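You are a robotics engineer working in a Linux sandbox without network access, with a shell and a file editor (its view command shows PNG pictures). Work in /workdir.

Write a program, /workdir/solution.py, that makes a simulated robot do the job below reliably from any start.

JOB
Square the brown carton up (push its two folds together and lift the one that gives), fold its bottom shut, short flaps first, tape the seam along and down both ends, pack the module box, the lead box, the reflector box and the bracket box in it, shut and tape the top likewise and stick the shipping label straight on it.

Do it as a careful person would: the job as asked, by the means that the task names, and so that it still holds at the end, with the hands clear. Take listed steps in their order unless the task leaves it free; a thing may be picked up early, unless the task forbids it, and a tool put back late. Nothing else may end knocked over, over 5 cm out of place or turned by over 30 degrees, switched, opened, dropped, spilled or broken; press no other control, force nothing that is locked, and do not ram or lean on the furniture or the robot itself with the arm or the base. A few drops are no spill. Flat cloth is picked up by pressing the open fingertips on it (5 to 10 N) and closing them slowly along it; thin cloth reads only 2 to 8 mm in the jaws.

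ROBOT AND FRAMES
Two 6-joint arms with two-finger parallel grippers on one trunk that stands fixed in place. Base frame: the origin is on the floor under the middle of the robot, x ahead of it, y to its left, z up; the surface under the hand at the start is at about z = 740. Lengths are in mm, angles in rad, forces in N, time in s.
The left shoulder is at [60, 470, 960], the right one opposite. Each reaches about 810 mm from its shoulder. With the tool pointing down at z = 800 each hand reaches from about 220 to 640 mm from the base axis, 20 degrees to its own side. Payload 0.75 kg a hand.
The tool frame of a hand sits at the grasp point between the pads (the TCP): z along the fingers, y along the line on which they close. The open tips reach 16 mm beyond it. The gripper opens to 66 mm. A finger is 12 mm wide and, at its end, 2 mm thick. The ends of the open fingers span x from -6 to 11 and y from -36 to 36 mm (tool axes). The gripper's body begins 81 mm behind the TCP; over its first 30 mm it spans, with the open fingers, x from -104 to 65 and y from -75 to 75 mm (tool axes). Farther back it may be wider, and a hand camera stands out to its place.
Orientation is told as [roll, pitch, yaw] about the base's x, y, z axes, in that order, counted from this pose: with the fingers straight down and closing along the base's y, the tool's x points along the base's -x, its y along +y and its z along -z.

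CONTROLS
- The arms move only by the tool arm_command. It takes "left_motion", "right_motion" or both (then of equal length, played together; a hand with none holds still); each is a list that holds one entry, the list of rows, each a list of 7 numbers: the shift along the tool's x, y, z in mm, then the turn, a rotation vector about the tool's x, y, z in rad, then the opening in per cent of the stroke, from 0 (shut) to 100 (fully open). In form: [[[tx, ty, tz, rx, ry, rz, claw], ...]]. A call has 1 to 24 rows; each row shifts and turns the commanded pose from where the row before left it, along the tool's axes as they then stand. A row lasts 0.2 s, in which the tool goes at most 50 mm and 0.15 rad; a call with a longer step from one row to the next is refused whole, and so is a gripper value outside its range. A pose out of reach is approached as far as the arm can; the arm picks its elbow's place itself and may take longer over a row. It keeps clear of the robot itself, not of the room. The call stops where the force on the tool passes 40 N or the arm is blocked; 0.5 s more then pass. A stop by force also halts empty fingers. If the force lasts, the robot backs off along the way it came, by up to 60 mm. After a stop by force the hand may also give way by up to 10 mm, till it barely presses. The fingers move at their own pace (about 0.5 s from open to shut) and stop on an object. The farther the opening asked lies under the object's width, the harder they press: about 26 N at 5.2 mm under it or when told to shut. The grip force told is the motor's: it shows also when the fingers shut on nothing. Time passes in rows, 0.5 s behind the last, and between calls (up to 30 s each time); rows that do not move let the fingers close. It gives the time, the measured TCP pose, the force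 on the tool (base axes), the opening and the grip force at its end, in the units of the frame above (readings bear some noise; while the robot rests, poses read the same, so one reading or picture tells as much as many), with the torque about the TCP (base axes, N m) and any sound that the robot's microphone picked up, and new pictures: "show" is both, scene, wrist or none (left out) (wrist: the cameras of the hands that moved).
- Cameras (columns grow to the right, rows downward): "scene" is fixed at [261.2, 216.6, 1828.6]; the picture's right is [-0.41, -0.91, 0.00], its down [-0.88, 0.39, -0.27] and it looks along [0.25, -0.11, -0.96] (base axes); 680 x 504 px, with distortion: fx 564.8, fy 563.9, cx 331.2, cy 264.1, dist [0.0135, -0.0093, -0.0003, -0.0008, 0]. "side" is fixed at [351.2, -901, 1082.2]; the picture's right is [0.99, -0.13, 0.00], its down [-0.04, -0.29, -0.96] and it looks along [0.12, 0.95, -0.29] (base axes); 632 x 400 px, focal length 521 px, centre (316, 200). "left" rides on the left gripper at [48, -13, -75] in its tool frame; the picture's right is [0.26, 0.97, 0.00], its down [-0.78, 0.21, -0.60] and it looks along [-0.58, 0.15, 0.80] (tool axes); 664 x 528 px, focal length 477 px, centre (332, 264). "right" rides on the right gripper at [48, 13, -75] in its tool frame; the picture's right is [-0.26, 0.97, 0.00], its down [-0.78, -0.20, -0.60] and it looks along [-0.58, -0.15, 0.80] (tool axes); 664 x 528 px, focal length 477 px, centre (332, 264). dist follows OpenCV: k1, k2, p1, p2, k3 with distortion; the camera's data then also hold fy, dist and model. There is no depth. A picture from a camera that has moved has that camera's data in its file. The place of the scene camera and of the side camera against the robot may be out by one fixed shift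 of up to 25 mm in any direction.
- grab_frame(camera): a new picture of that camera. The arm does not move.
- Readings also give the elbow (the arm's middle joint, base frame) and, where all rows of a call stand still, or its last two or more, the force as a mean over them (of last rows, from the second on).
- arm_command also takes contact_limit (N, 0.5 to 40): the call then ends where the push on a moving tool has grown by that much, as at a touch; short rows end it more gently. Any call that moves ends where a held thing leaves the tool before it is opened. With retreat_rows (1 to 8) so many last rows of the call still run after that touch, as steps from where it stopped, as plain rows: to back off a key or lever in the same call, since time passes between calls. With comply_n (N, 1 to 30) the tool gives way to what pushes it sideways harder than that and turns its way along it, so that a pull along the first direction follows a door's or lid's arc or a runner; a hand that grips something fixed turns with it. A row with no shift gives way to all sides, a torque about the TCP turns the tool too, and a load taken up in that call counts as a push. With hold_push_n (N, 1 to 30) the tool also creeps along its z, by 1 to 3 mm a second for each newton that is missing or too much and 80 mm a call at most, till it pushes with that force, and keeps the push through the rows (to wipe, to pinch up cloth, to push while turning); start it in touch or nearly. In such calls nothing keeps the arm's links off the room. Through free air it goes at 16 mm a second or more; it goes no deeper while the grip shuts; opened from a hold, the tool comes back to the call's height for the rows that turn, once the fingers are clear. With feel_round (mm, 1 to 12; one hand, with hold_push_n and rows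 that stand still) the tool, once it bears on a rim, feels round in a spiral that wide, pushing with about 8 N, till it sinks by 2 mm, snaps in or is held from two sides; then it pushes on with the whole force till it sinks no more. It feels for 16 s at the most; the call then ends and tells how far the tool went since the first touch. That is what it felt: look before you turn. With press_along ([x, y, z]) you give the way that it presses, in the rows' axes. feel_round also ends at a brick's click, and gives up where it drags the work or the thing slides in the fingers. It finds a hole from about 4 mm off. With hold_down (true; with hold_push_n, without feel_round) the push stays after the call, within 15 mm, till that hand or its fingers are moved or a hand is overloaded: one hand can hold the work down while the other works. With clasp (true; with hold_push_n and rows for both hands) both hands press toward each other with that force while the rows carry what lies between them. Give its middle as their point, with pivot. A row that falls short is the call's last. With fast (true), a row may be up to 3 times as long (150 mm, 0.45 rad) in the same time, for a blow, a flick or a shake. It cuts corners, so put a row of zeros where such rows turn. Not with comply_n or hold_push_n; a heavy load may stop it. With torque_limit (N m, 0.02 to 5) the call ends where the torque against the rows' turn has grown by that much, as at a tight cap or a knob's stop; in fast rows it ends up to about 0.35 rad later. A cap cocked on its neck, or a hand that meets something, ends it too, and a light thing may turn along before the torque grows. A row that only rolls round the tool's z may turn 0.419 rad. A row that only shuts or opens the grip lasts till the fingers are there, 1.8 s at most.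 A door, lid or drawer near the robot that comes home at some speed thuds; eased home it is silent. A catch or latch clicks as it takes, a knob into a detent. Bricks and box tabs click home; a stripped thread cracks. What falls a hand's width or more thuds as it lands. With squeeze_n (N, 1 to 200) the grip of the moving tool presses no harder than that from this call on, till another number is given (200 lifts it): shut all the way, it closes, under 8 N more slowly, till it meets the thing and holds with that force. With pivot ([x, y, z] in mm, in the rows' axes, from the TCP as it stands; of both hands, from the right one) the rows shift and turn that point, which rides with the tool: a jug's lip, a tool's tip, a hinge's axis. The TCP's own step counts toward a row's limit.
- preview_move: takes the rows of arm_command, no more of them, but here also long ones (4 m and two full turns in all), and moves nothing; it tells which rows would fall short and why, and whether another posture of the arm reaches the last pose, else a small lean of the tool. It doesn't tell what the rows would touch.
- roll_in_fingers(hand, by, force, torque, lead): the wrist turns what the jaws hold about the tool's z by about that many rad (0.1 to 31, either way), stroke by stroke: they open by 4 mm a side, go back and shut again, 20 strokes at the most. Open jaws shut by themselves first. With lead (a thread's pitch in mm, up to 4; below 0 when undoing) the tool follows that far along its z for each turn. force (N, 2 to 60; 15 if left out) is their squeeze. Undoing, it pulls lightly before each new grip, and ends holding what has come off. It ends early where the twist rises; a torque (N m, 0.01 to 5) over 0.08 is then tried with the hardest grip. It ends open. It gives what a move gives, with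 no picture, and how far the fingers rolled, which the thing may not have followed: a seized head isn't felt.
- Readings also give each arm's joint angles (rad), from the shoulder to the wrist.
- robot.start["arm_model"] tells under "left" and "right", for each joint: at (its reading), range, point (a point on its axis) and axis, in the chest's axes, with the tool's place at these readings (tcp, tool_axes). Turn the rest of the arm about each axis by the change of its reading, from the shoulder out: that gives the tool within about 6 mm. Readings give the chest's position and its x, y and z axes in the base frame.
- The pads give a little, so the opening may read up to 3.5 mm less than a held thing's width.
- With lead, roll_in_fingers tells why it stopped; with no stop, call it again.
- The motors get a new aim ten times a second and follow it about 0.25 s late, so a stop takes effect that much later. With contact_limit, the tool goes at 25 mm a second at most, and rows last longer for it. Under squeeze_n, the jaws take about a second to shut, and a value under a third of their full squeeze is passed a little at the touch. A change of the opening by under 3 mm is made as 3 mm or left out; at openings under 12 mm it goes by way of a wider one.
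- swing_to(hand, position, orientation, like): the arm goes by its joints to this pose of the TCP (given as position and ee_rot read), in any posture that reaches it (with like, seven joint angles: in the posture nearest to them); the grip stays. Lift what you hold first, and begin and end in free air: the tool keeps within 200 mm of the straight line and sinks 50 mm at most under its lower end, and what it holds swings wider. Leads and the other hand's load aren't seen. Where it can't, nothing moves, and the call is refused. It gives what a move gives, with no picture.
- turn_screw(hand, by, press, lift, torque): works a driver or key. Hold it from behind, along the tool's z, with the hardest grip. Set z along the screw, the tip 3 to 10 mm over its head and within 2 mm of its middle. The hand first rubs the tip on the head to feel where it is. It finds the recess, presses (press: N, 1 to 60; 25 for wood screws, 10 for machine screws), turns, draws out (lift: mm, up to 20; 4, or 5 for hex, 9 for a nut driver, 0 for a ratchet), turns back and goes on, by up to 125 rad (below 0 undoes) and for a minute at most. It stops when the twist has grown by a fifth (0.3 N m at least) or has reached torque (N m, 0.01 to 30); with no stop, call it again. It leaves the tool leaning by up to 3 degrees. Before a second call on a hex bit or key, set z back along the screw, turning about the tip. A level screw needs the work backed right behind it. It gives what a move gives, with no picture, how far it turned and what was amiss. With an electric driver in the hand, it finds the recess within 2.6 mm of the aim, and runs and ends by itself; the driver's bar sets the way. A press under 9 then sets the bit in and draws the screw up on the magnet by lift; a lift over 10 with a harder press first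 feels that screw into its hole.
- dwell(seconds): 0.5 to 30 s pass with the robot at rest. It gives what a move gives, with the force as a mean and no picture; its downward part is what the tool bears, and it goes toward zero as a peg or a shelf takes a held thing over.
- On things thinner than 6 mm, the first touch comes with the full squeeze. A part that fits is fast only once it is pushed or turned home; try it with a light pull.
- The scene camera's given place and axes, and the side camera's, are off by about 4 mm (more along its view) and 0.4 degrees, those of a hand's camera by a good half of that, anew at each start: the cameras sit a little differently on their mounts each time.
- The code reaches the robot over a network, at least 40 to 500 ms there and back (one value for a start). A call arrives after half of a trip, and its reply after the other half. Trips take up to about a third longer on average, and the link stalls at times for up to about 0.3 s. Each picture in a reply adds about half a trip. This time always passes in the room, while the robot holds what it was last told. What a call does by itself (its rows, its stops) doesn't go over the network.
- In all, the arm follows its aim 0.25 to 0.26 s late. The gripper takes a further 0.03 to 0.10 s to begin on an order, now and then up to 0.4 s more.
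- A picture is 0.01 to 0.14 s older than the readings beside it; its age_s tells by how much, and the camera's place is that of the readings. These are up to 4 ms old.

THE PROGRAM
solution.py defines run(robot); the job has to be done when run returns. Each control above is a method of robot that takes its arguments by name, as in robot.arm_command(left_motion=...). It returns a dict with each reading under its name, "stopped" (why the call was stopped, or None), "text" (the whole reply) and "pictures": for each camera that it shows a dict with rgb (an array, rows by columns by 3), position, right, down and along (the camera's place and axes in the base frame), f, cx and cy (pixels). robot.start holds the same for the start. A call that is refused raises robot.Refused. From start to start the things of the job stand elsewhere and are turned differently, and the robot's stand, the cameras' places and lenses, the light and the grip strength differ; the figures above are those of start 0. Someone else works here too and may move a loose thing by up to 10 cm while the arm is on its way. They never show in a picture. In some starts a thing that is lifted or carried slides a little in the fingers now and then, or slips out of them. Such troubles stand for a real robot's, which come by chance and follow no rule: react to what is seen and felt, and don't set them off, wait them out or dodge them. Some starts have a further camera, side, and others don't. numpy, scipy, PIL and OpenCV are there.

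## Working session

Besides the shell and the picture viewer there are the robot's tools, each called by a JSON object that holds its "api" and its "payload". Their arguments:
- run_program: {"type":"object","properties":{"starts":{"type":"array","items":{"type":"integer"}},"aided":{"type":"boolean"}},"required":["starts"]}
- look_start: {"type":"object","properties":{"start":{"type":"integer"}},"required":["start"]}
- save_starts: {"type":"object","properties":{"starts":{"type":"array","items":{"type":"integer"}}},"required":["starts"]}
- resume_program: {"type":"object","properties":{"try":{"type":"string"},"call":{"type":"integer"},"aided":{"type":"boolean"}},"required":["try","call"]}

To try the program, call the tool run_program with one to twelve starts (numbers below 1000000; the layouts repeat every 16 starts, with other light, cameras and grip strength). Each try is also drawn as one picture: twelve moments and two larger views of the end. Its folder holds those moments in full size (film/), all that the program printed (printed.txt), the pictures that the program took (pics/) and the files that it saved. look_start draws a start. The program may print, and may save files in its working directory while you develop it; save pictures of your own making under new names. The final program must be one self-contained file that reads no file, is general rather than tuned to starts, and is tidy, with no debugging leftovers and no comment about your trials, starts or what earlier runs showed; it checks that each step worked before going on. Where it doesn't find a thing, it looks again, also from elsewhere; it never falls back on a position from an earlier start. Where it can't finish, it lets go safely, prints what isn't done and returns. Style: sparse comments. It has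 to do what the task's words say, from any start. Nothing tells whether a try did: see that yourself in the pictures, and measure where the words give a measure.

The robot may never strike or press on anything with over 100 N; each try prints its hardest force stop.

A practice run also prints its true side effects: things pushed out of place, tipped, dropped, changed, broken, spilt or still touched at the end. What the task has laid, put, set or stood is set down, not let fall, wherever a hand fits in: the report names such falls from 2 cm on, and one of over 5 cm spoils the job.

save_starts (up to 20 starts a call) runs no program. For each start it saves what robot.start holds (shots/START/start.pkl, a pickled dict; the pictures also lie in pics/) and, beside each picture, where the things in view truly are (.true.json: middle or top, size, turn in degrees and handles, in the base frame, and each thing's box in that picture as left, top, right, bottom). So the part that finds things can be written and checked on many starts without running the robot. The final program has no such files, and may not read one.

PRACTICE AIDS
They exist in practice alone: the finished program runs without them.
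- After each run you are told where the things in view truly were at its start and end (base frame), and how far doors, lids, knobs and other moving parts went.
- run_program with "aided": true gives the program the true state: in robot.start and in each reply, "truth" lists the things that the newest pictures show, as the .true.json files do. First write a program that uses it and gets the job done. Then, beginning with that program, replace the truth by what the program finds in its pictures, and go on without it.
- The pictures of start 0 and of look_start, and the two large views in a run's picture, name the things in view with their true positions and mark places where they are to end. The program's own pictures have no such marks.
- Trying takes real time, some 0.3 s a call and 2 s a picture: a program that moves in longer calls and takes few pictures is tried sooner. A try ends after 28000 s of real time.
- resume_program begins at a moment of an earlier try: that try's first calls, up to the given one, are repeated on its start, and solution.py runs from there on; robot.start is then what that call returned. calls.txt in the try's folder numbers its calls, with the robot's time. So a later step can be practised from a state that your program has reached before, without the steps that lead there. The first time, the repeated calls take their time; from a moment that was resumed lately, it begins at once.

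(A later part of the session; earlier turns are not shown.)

View /workdir/tmp/m.png

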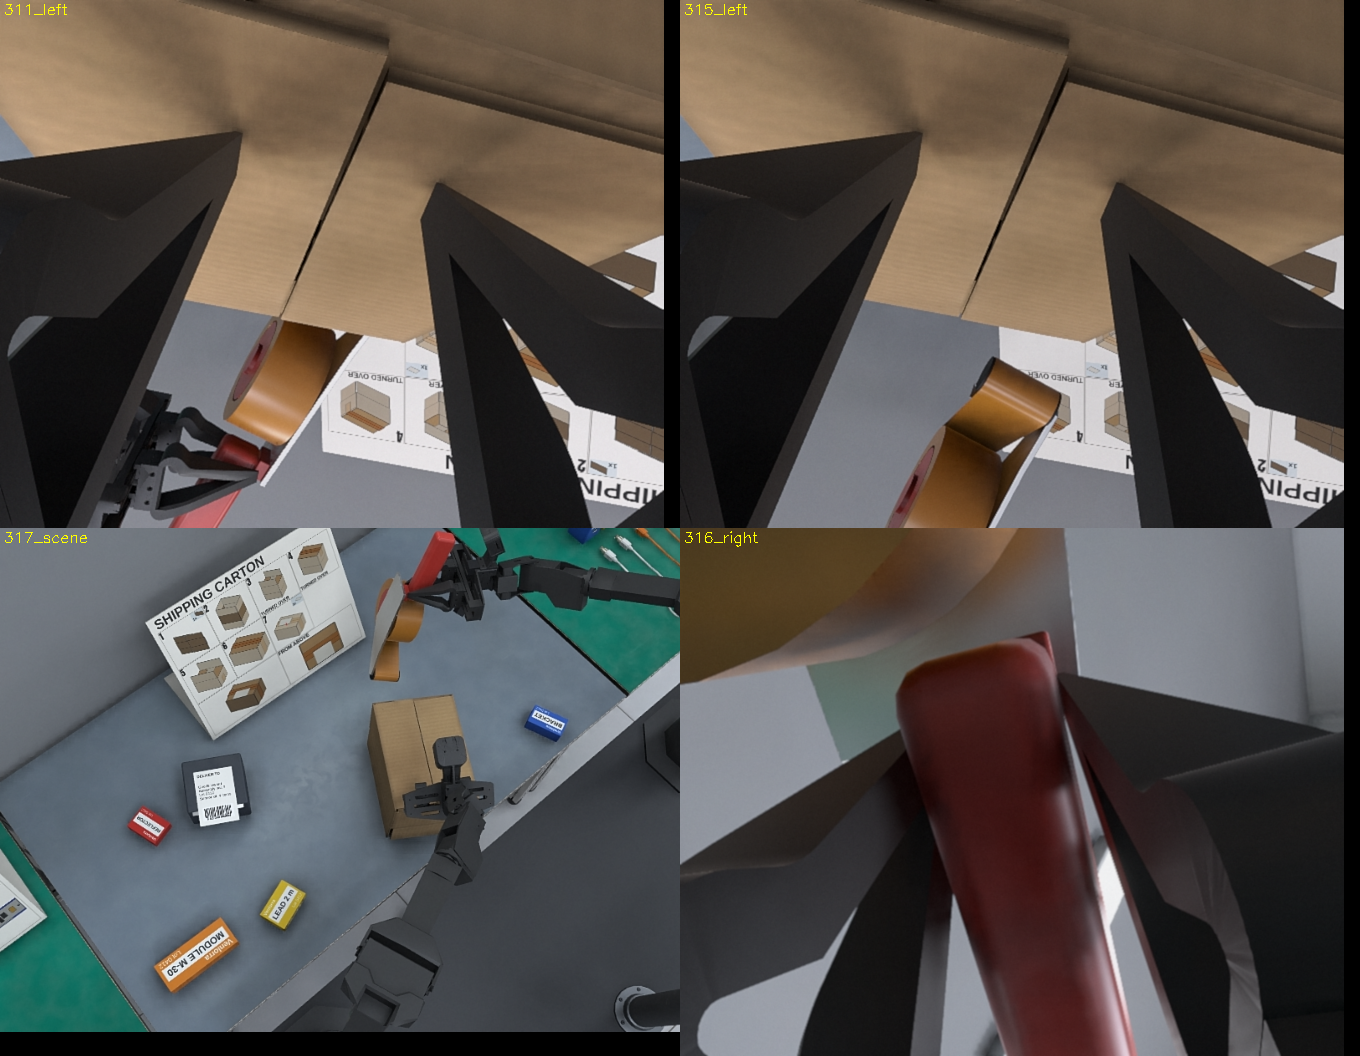

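```bash
cd /workdir; ls; wc -l src/*.py
```

```text
__pycache__
build.sh
old
pics
rs.sh
runs
shots
solution.py
src
start0
tmp
   371 src/a_core.py
   271 src/b_room.py
   199 src/c_vision.py
   177 src/d_calib.py
   112 src/dev.py
   327 src/e_things.py
   298 src/f_square.py
   248 src/g_flaps.py
   203 src/h_tape.py
   178 src/i_pack.py
   144 src/j_label.py
    63 src/k_run.py
  2591 total
```

```bash
cd /workdir; cat src/a_core.py src/b_room.py
```

```text
"""Squares up, tapes, packs, shuts and labels the shipping carton with two soft arms."""
import cv2
import numpy as np
from scipy.ndimage import gaussian_filter1d, map_coordinates
from scipy.optimize import least_squares
from scipy.spatial.transform import Rotation

TABLE = 740.0
EX, EY, EZ = np.eye(3)
DOWN = np.diag([-1.0, 1.0, -1.0])
rad = np.radians


class Failed(Exception):
    """A step could not be done."""


def check(condition, trouble):
    if not condition:
        raise Failed(trouble)


# ---------------------------------------------------------------- geometry

def vec(*values):
    return np.array(values, float)


def unit(v):
    return np.asarray(v, float) / np.linalg.norm(v)


def wrap(angle, period=2 * np.pi):
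    return (angle + period / 2) % period - period / 2


def rot_x(a):
    c, s = np.cos(a), np.sin(a)
    return np.array([[1, 0, 0], [0, c, -s], [0, s, c]])


def rot_y(a):
    c, s = np.cos(a), np.sin(a)
    return np.array([[c, 0, s], [0, 1, 0], [-s, 0, c]])


def rot_z(a):
    c, s = np.cos(a), np.sin(a)
    return np.array([[c, -s, 0], [s, c, 0], [0, 0, 1]])


def from_rotvec(v):
    return cv2.Rodrigues(np.array(v, float))[0]


def to_rotvec(R):
    return Rotation.from_matrix(R).as_rotvec()


def pose(p=(0, 0, 0), R=np.eye(3)):
    T = np.eye(4)
    T[:3, :3], T[:3, 3] = R, p
    return T


def inv(T):
    return pose(-T[:3, :3].T @ T[:3, 3], T[:3, :3].T)


def apply(T, points):
    return np.asarray(points, float) @ T[:3, :3].T + T[:3, 3]


def shifted(T, d):
    return pose(T[:3, 3] + d, T[:3, :3])


def nudged(T, x):
    """T moved by x[:3] and turned about its own origin by x[3:], both in base axes."""
    return pose(T[:3, 3] + x[:3], from_rotvec(x[3:6]) @ T[:3, :3])


def planar(x, y, yaw, z=TABLE):
    return pose((x, y, z), rot_z(yaw))


def heading(T):
    return np.arctan2(T[1, 0], T[0, 0])


def azimuth_of(direction):
    return np.degrees(np.arctan2(direction[1], direction[0]))


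def blend(A, B, t):
    turn = to_rotvec(A[:3, :3].T @ B[:3, :3])
    return pose(A[:3, 3] + t * (B[:3, 3] - A[:3, 3]), A[:3, :3] @ from_rotvec(t * turn))


def apart(A, B):
    return np.linalg.norm(A[:3, 3] - B[:3, 3]), np.linalg.norm(to_rotvec(A[:3, :3].T @ B[:3, :3]))


def tool_axes(along, across):
    """Tool orientation with the fingers along `along`, closing as near along `across` as can be."""
    z = unit(along)
    x = unit(np.cross(across, z))
    return np.column_stack([x, np.cross(z, x), z])


def line(A, B, step=20.0, turn=0.09):
    """Poses from A (left out) to B."""
    d, a = apart(A, B)
    n = max(1, int(np.ceil(max(d / step, a / turn))))
    return [blend(A, B, (k + 1) / n) for k in range(n)]


def through(poses, step=20.0, turn=0.09):
    return [T for A, B in zip(poses, poses[1:]) for T in line(A, B, step, turn)]


# ---------------------------------------------------------------- arms

UPPER, FORE, HAND, CRANK = 305.9, 300.0, 199.7, 0.1974
LOW = vec(-3.054, -1.815, 0.035, -3.054, -1.832, -3.054)
HIGH = vec(3.054, 1.221, 3.106, 3.054, 2.199, 3.054)
STROKE = 66.0
TIP = vec(3, 0, 16)
# mass (kg) of upper arm, forearm, wrist and hand
MASSES = (0.8, 0.85, 0.15, 0.75)
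# joint stiffness in N m per rad
STIFFNESS = vec(155, 210, 300, 80, 120, 30)


def margin(q):
    return min((q - LOW).min(), (HIGH - q).min())


class Arm:
    """Kinematics of one arm, its calibration, and what it was last told."""

    def __init__(self, name, start):
        self.name = name
        self.side = 1 if name == "left" else -1
        model = start["arm_model"][name]
        self.shoulder = vec(*model["point"][1]) + start["chest position"]
        self.calibrate(np.zeros(18))
        self.read(start)
        self.q = np.delete(model["at"], 2)
        self.aim, self.way, self.trim = self.q.copy(), np.zeros(6), np.zeros(6)
        self.told = self.forward(self.q)
        self.claw = 100.0
        self.load = []
        self.carried = np.zeros((0, 3))
        self.mount = inv(self.told) @ camera_pose(start["pictures"][name])

    def calibrate(self, x):
        """x: joint zeros, shift and turn of the arm's foot, shift and turn of its camera."""
        self.zero = x[:6]
        self.foot = pose(self.shoulder + x[6:9], from_rotvec(x[9:12])) @ pose(-self.shoulder)
        self.lens = pose(x[12:15], from_rotvec(x[15:18]))

    def read(self, reply):
        self.q = np.delete(reply[self.name + "_joint angles"], 2)
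        R = Rotation.from_euler("xyz", reply[self.name + "_ee_rot"]).as_matrix() @ DOWN
        for q in self.backward(pose(reply[self.name + "_position"], R)):
            if np.abs(wrap(q - self.q)).max() < 0.05:
                self.q = self.q + wrap(q - self.q)
        self.width = reply[self.name + "_gripper_width"]

    def links(self, q):
        """Joint axes, elbow, wrist and tool orientation of the nominal arm."""
        m = -self.side
        A = rot_z(m * q[0])
        B = A @ rot_y(q[1] + q[2])
        C = B @ rot_z(m * q[3])
        R = C @ rot_y(q[4]) @ rot_z(m * q[5])
        elbow = self.shoulder + UPPER * (A @ rot_y(q[1] + CRANK))[:, 2]
        axes = np.array([m * EZ, A[:, 1], A[:, 1], m * B[:, 2], C[:, 1], m * R[:, 2]])
        return axes, elbow, elbow + FORE * B[:, 2], R

    def forward(self, q):
        _, _, wrist, R = self.links(q)
        return pose(wrist + HAND * R[:, 2], R)

    def backward(self, T):
        m = -self.side
        d = T[:3, 3] - HAND * T[:3, 2] - self.shoulder
        c = (d @ d - UPPER ** 2 - FORE ** 2) / (2 * UPPER * FORE)
        if abs(c) > 1:
            return []
        bend = np.arccos(c)
        lean = np.arctan2(np.hypot(d[0], d[1]), d[2]) - np.arctan2(FORE * np.sin(bend), UPPER + FORE * c)
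        yaw = np.arctan2(d[1], d[0])
        M = (rot_z(yaw) @ rot_y(lean + bend)).T @ T[:3, :3]
        return [vec(m * yaw, lean - CRANK, bend + CRANK, m * np.arctan2(s * M[1, 2], s * M[0, 2]),
                    s * np.arccos(np.clip(M[2, 2], -1, 1)), m * np.arctan2(s * M[2, 1], -s * M[2, 0]))
                for s in (1, -1)]

    def place(self, q=None):
        """True pose of the tool at these joint readings."""
        return self.foot @ self.forward((self.q if q is None else q) + self.zero)

    def goal(self):
        return self.place(self.aim)

    def miss(self):
        """How far the fingertips rest from their aim."""
        return apply(self.place(), TIP) - apply(self.goal(), TIP)

    def postures(self, T):
        return [q - self.zero for q in self.backward(inv(self.foot) @ T)]

    def solve(self, T, near):
        """The joint readings for a true pose that go on from `near`; None if out of reach."""
        found = [near + wrap(q - near) for q in self.postures(T)]
        return min(found, key=lambda q: np.abs(q - near).sum()) if found else None

    def torque(self, q, force, point, first=5):
        """Joint torques (N m) from a force at a point carried by joint `first`."""
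        axes, elbow, wrist, _ = self.links(q)
        centres = np.array([self.shoulder, self.shoulder, elbow, wrist, wrist, wrist])
        t = (axes * np.cross(point - centres, force)).sum(1) / 1000
        t[first + 1:] = 0
        return t

    def lag(self, q, way):
        """How far each joint rests from its command, by gravity and by friction against `way`."""
        _, elbow, wrist, R = self.links(q)
        centres = (0.3 * self.shoulder + 0.7 * elbow, 0.4 * elbow + 0.6 * wrist,
                   wrist + 40 * R[:, 2], wrist + R @ (-12, 0, 100))
        t = sum(self.torque(q, -9.81 * m * EZ, c, j) for m, c, j in zip(MASSES, centres, (1, 2, 4, 5)))
        sag = vec(0, 0.23 + 0.145 * t[1], 0.25, 0.57 * t[3], 0.47 * t[4], 0)
        return rad(sag - way * vec(0.19, 0.51 + 0.078 * t[1], 0.52, 0.2, 0.25, 0.22))

    def command_for(self, q, load=()):
        """Takes q as the next aim and gives the angles to tell; a load is (force, point in the tool)."""
        self.way = np.clip(self.way + (q - self.aim) / rad(0.07), -1, 1)
        self.aim = q
        T = self.forward(q)
        bend = sum(self.torque(q, f, apply(T, p)) for f, p in (*self.load, *load)) / STIFFNESS
        told = q - self.lag(q, self.way) - bend + self.trim
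        return np.clip(told, LOW + vec(0, 0, CRANK + 0.03, 0, 0, 0), HIGH)


def camera_pose(picture):
    return pose(picture["position"], Rotation.from_matrix(
        np.column_stack([picture["right"], picture["down"], picture["along"]])).as_matrix())


class Rig:
    """Moves the arms along true poses and takes calibrated pictures."""

    def __init__(self, robot):
        self.robot = robot
        self.left, self.right = Arm("left", robot.start), Arm("right", robot.start)
        self.arms = (self.left, self.right)
        self.scene_error = np.zeros(6)
        self.white = {}
        self.heard = ""

    def call(self, name, **arguments):
        reply = getattr(self.robot, name)(**arguments)
        self.heard += " ".join(row for row in reply["text"].splitlines() if row.startswith("heard"))
        if "left_position" in reply:
            for arm in self.arms:
                arm.read(reply)
        return reply

    def other(self, arm):
        return self.right if arm is self.left else self.left

    def swing(self, arm, q):
        """A move through free air to these joint readings; False if the robot refuses it."""
        before = arm.aim, arm.way, arm.trim
        arm.trim = np.zeros(6)
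        told = arm.command_for(q)
        T = arm.forward(told)
        try:
            reply = self.call("swing_to", hand=arm.name, position=T[:3, 3].tolist(),
                              orientation=Rotation.from_matrix(T[:3, :3] @ DOWN).as_euler("xyz").tolist(),
                              like=np.insert(told, 2, 0).tolist())
        except self.robot.Refused:
            arm.aim, arm.way, arm.trim = before
            return False
        arm.told = T
        if reply["stopped"]:
            self.resume(arm)
            raise Failed(reply["stopped"])
        return True

    def resume(self, arm):
        """After a stop, the command lies where the tool has got to."""
        arm.aim, arm.way, arm.trim = arm.q.copy(), np.zeros(6), np.zeros(6)
        arm.told = arm.forward(arm.q)

    def play(self, paths, openings=None, loads=None, **options):
        """Plays true poses, a row each, on one arm or both. openings and loads go by arm and row."""
        n = max(len(path) for path in paths.values())
        told = {}
        for arm, path in paths.items():
            qs = [arm.aim]
            for T in list(path) + [path[-1]] * (n - len(path)):
                q = arm.solve(T, qs[-1])
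                if q is None or margin(q) < -0.03:
                    raise Failed(f"the {arm.name} hand cannot reach {T[:3, 3].round()}")
                qs.append(q)
            told[arm] = qs[1:]
        for arm, qs in told.items():
            extra = (loads or {}).get(arm, [()] * n)
            told[arm] = [arm.forward(arm.command_for(q, e)) for q, e in zip(qs, extra)]
        rows = {arm: [] for arm in paths}
        for k in range(n):
            steps = [apart(arm.told, told[arm][k]) for arm in paths]
            parts = max(1, int(np.ceil(max(max(d / 48, a / 0.145) for d, a in steps))))
            for arm in paths:
                begin = arm.told
                if openings:
                    arm.claw = float(min(100, 100 * openings[arm][k] / STROKE))
                for j in range(parts):
                    T = blend(begin, told[arm][k], (j + 1) / parts)
                    D = inv(arm.told) @ T
                    rows[arm].append([*D[:3, 3].tolist(), *to_rotvec(D[:3, :3]).tolist(), arm.claw])
                    arm.told = T
        total = len(next(iter(rows.values())))
        size = int(np.ceil(total / np.ceil(total / 24)))
        for k in range(0, total, size):
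            reply = self.call("arm_command", **{arm.name + "_motion": [r[k:k + size]] for arm, r in rows.items()},
                              **options)
            if reply["stopped"]:
                for arm in paths:
                    self.resume(arm)
                raise Failed(reply["stopped"])

    def move(self, arm, *poses, step=25.0, turn=0.1):
        self.play({arm: through([arm.goal(), *poses], step, turn)})

    def wait(self, seconds):
        for _ in range(int(np.ceil(seconds / 30))):
            self.call("dwell", seconds=min(seconds, 30))

    def grip(self, arm, opening, **options):
        """Opens or shuts the fingers to so many mm and gives the width they come to."""
        arm.claw = float(np.clip(100 * opening / STROKE, 0, 100))
        self.call("arm_command", **{arm.name + "_motion": [[[0, 0, 0, 0, 0, 0, arm.claw]] * 3]}, **options)
        return arm.width

    def settle(self, *arms, within=1.5, rounds=3):
        """Trims the commands till the free arms rest on their aims."""
        for _ in range(rounds):
            off = [arm for arm in arms if apart(arm.place(), arm.goal())[0] > within]
            if not off:
                break
            for arm in off:
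                error = arm.aim - arm.q
                arm.trim = arm.trim + np.clip(error, -0.06, 0.06) * np.abs(arm.way)
                arm.way = np.where(np.abs(error) > rad(0.04), np.sign(error), arm.way)
            self.play({arm: [arm.goal()] for arm in off})

    def look(self, arm=None):
        """A picture from an arm's camera or, with no arm, from the scene camera."""
        name = arm.name if arm else "scene"
        picture = self.call("grab_frame", camera=name)["pictures"][name]
        view = View(picture, self.white.get(name), arm)
        if arm:
            view.q = arm.solve(arm.foot @ view.T @ inv(arm.mount), arm.q)
            view.q = arm.q if view.q is None else view.q + arm.zero
            view.T = arm.place(view.q) @ arm.lens @ arm.mount
        else:
            view.T = nudged(view.T, self.scene_error)
        return view


# ---------------------------------------------------------------- room to move

RING = np.array([(np.cos(a), np.sin(a)) for a in rad(np.arange(7.5, 360, 15))])


def beyond(a, b):
    """The signed distance from a corner, given the distances from its two sides."""
    return np.where((a > 0) & (b > 0), np.sqrt(a * a + b * b), np.maximum(a, b))


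class Solid:
    """A box about the origin of T, its upright edges rounded off by `radius`."""

    def __init__(self, T, size, radius=0.0):
        self.T, self.size, self.radius = T, vec(*size), radius

    def corners(self):
        ring = RING if self.radius else RING[3::6]
        ring = np.sign(ring) * (self.size[:2] / 2 - self.radius) + self.radius * ring
        return apply(self.T, [(x, y, z * self.size[2] / 2) for z in (-1, 1) for x, y in ring])

    def points(self, spacing=22):
        return apply(self.T, block(*[(-half, half) for half in self.size / 2], spacing))


def distances(solids, points):
    """For each point, its signed distance from the nearest solid."""
    T, half = np.array([s.T for s in solids], np.float32), np.array([s.size / 2 for s in solids], np.float32)
    radius = np.array([[s.radius] for s in solids], np.float32)
    local = T[:, :3, :3].transpose(0, 2, 1) @ (np.float32(points).reshape(-1, 3).T - T[:, :3, 3:])
    x, y, z = (np.abs(local) - half[..., None]).transpose(1, 0, 2)
    return beyond(beyond(x + radius, y + radius) - radius, z).min(0)


def block(xs, ys, zs, spacing=22):
    axes = [np.linspace(a, b, 2 + int(abs(b - a) / spacing)) for a, b in (xs, ys, zs)]
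    return np.stack(np.meshgrid(*axes), -1).reshape(-1, 3)


BODY = np.vstack([block((-21, 21), (-76, 76), (-98, -75)), block((24, 64), (-24, 24), (-92, -73)),
                  block((-108, -40), (-22, 22), (-136, -99)), block((-38, 30), (-25, 25), (-215, -110), 35)])
PLATE = Solid(pose((-20, 0, 808)), (400, 1300, 50))
TOP = Solid(pose((600, 0, TABLE - 50)), (1000, 3000, 100))


def finger_points(opening, spared=0.0):
    """Points on both fingers, leaving out the last `spared` mm."""
    points = []
    for back in np.linspace(spared, 66, 6):
        t = back / 66
        for x in (-3 - 23 * t, 3, 9 + 18 * t):
            for y in (opening / 2 + 8 * t, opening / 2 + 2.5 + 27 * t):
                points += [(x, y, 16 - back), (x, -y, 16 - back)]
    return np.array(points)


OPEN_HAND, SHUT_HAND = (np.vstack([BODY, finger_points(opening)]) for opening in (STROKE, 0))


def room(poses, points, solids):
    """The least distance between the solids and these points of a tool at these poses."""
    return float(distances(solids, np.vstack([apply(T, points) for T in poses])).min())


def tip_at(point, R, tip=TIP):
    """The tool pose that has this tip at this point."""
    return pose(vec(*point) - R @ tip, R)


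def posture_for(arm, poses, near=None):
    """The posture at the first pose from which the arm passes through them all with most to spare."""
    best = (-1.0, None)
    for first in arm.postures(poses[0]):
        q, spare = first, 1.0
        for T in poses:
            last, q = q, arm.solve(T, q)
            if q is None:
                spare = -1.0
                break
            spare = min(spare, margin(q), 0.6 * (q[2] - 0.33), 0.7 - np.abs(q - last).max(),
                        0.1 + abs(q[4]))
        if near is not None:
            spare -= 0.01 * np.abs(first - near).sum()
        if spare > best[0]:
            best = (spare, first)
    return best


def lean(azimuth, tilt):
    """A direction `tilt` degrees off straight down, toward `azimuth` degrees."""
    a, t = rad(azimuth), rad(tilt)
    return vec(np.sin(t) * np.cos(a), np.sin(t) * np.sin(a), -np.cos(t))


def stance(azimuth, tilt, roll=0.0):
    """Tool axes for a leaning hand; with no roll its fingers lie side by side, the camera underneath."""
    return tool_axes(lean(azimuth, tilt), vec(-np.sin(rad(azimuth)), np.cos(rad(azimuth)), 0)) @ rot_z(rad(roll))


def touch(point, normal, R, out=0.0):
    """The pose in which shut fingertips meet a face at this point."""
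    return tip_at(point + normal * (out + np.abs(normal @ R)[:2] @ (6, 2.25)), R)


def rate(arm, options, points, solids, enough=20.0, moving=()):
    """Of (cost, poses, tag) options, the one that the arm passes best: its whole cost, tag and first posture."""
    ranked = []
    for cost, poses, tag in options:
        if np.linalg.norm(np.array(poses)[:, :3] @ (0, 0, -HAND, 1) - arm.shoulder, axis=1).max() > UPPER + FORE + 10:
            continue
        clear = min(room(poses, points, solids), room(poses, OPEN_HAND, [PLATE]),
                    *(room([T], points, there) for T, there in zip(poses, moving)))
        if clear > 4:
            ranked.append((cost + 2 * max(0.0, 1 - clear / enough) ** 2, poses, tag))
    best = None
    for cost, poses, tag in sorted(ranked, key=lambda option: option[0]):
        if best and cost > best[0]:
            break
        spare, q = posture_for(arm, poses[:1] + through(poses, 20, 0.15), arm.aim)
        cost += 3 * max(0.0, 1 - spare / 0.25) ** 2
        if spare > -0.02 and (best is None or cost < best[0]):
            best = (cost, tag, q)
    check(best, f"the {arm.name} hand finds no way to get there")
    return best


def choose(*arguments):
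    return rate(*arguments)[1:]


def cheapest(plan, candidates, tried=30):
    """Of (least cost, candidate) pairs, the result of the plan that costs least; plan gives (cost, result)."""
    best, trouble = None, Failed("there is no room")
    for least, candidate in sorted(candidates, key=lambda pair: pair[0])[:tried]:
        if best and least > best[0] - 0.2:
            break
        try:
            cost, result = plan(candidate)
        except Failed as why:
            trouble = why
            continue
        if best is None or least + cost < best[0]:
            best = (least + cost, result)
    if best is None:
        raise trouble
    return best[1]


def hand_solids(T, opening):
    return [Solid(T @ pose((3, 0, 2)), (26, opening + 20, 28)), Solid(T @ pose((0, 0, -42)), (54, opening + 56, 64)),
            Solid(T @ pose((0, 0, -86)), (44, 154, 26)), Solid(T @ pose((44, 0, -83)), (44, 50, 24)),
            Solid(T @ pose((-50, 0, -117)), (122, 48, 42)), Solid(T @ pose((0, 0, -165)), (70, 70, 110), 20)]


def arm_solids(arm):
    _, elbow, wrist, _ = arm.links(arm.aim)
    fore = pose((elbow + wrist) / 2, tool_axes(wrist - elbow, vec(0.3, 1, 0.1)))
    upper = pose((elbow + arm.shoulder) / 2, tool_axes(elbow - arm.shoulder, vec(0.3, 1, 0.1)))
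    return [Solid(fore, (70, 70, FORE + 50), 30), Solid(upper, (80, 80, UPPER + 50), 30),
            *hand_solids(arm.goal(), arm.width)]


def clearance(arm, q, points, solids):
    """The least room that the hand, what it carries and the forearm have in this posture."""
    _, elbow, wrist, R = arm.links(q + arm.zero)
    P = np.vstack([points @ R.T + wrist + HAND * R[:, 2], np.linspace(elbow, wrist, 7)])
    least = distances(solids, apply(arm.foot, P))
    return min(least[:-7].min(), least[-7:].min() - 38)


def displaced(arm, q, shift, back=0.0):
    found = arm.solve(shifted(arm.place(q) @ pose((0, 0, -back)), shift), q)
    fits = found is not None and margin(found) > 0 and found[2] > min(0.65, q[2] - 0.02) and np.abs(found - q).max() < 1.2
    return found if fits else None


def escape(arm, q, room_at, want):
    """Postures that lead from q out of a tight place by its widest passage."""
    steps = [tuple(d) for d in block((-1, 1), (-1, 1), (0, 1), 1.1)]
    ahead, seen = [(room_at(q), room_at(q), (0, 0, 0), [q])], {(0, 0, 0)}
    while ahead and len(seen) < 900:
        ahead.sort(key=lambda node: node[0] + 0.1 * node[1])
        least, here, cell, way = ahead.pop()
        if here >= want:
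            return way
        for near in {tuple(np.add(cell, step)) for step in steps} - seen:
            seen.add(near)
            found = displaced(arm, q, 12 * vec(*near))
            there = 0 if found is None else room_at(found)
            if there > min(6, least - 2) and found is not None:
                ahead.append((min(least, there), there, near, way + [found]))
    return [q]


def route(arm, start, goal, room_at, want, tries):
    """Postures that lead from start to goal by straight joint moves with room to spare, or None."""
    def tool(q):
        return arm.forward(q)[:3, 3]

    ends = [(tool(q), min(room_at(q), want) - 4) for q in (start, goal)]

    def free(a, b):
        n = 2 + int(np.abs((b - a) * (620, 620, 500, 200, 250, 110)).sum() / 35)
        for t in sorted(np.linspace(0, 1, n), key=lambda t: abs(t - 0.5)):
            q = a + t * (b - a)
            if room_at(q) < min([want] + [least + 0.15 * np.linalg.norm(tool(q) - p) for p, least in ends]):
                return False
        return True

    if free(start, goal):
        return [goal]
    lifts = [(60, 0), (0, 70), (120, 30), (60, 110), (200, 60), (280, 110)]
    outs, ins = ([end] + [q for q in (displaced(arm, end, up * EZ, back) for up, back in lifts) if q is not None and free(end, q)]
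                 for end in (start, goal))
    pairs = sorted(((i, j) for i in range(len(outs)) for j in range(len(ins))), key=sum)
    for i, j in pairs[1:]:
        if free(outs[i], ins[j]):
            return [outs[i]] * (i > 0) + [ins[j]] * (j > 0) + [goal]
    rng = np.random.default_rng(0)
    for _ in range(tries):
        a, b = outs[rng.integers(len(outs))], ins[rng.integers(len(ins))]
        via = a + rng.uniform(0.2, 0.8, 6) * (b - a) + rng.normal(0, 0.3, 6) - vec(0, 0.3, 0, 0, 0, 0)
        if margin(via) > 0.05 and via[2] > 0.65 and free(a, via) and free(via, b):
            return [a, via, b, goal]
    return None


def glide(rig, arm, goal):
    """Goes to a posture by rows, squarely across the wrist's dead point where that lies between."""
    stops = [arm.aim, goal]
    if arm.aim[4] * goal[4] < 0:
        middle = arm.aim + (goal - arm.aim) * arm.aim[4] / (arm.aim[4] - goal[4])
        stops[1:1] = [middle + np.copysign(0.15, q[4]) * np.eye(6)[4] for q in stops]
    rig.play({arm: [arm.place(q) for a, b in zip(stops, stops[1:])
                    for q in np.linspace(a, b, 2 + int(np.abs(b - a).max() / 0.1))[1:]]})
    if np.abs(arm.q - goal).max() > 0.4:
        rig.resume(arm)
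        raise Failed(f"the {arm.name} arm has come to another posture")


def travel(rig, arm, goal, solids):
    """Takes the arm through free air to a posture."""
    points = np.vstack([BODY, finger_points(max(arm.width, arm.claw * STROKE / 100)), arm.carried])
    other = arm_solids(rig.other(arm))
    solids = [*solids, PLATE, TOP, *other]
    check(clearance(arm, goal, points, other) > 0, f"the other arm is in the {arm.name} arm's way")

    def room_at(q):
        return clearance(arm, q, points, solids)

    for loose, want, tries in ((-1e3, 28, 0), (40, 28, 150), (40, 12, 250)):
        out, into = (escape(arm, q, room_at, loose) for q in (arm.aim, goal))
        way = route(arm, out[-1], into[-1], room_at, want, tries)
        if way:
            break
    check(way, f"the {arm.name} arm finds no free way")
    if out[1:]:
        rig.play({arm: [arm.place(q) for q in out[1:]]})
    for q in way:
        first = arm.aim
        n = int(np.ceil(np.abs((q - first) * (1, 1, 1, 0.6, 0.8, 0.3)).max() / 0.7 - 1e-3))
        for k in range(1, n + 1):
            between = first + (q - first) * k / n
            if k < n and abs(between[4]) < 0.15:
                between[4] = np.copysign(0.15, between[4])
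            if not rig.swing(arm, between):
                glide(rig, arm, between)
    if into[1:]:
        rig.play({arm: [arm.place(q) for q in into[-2::-1]]})
```

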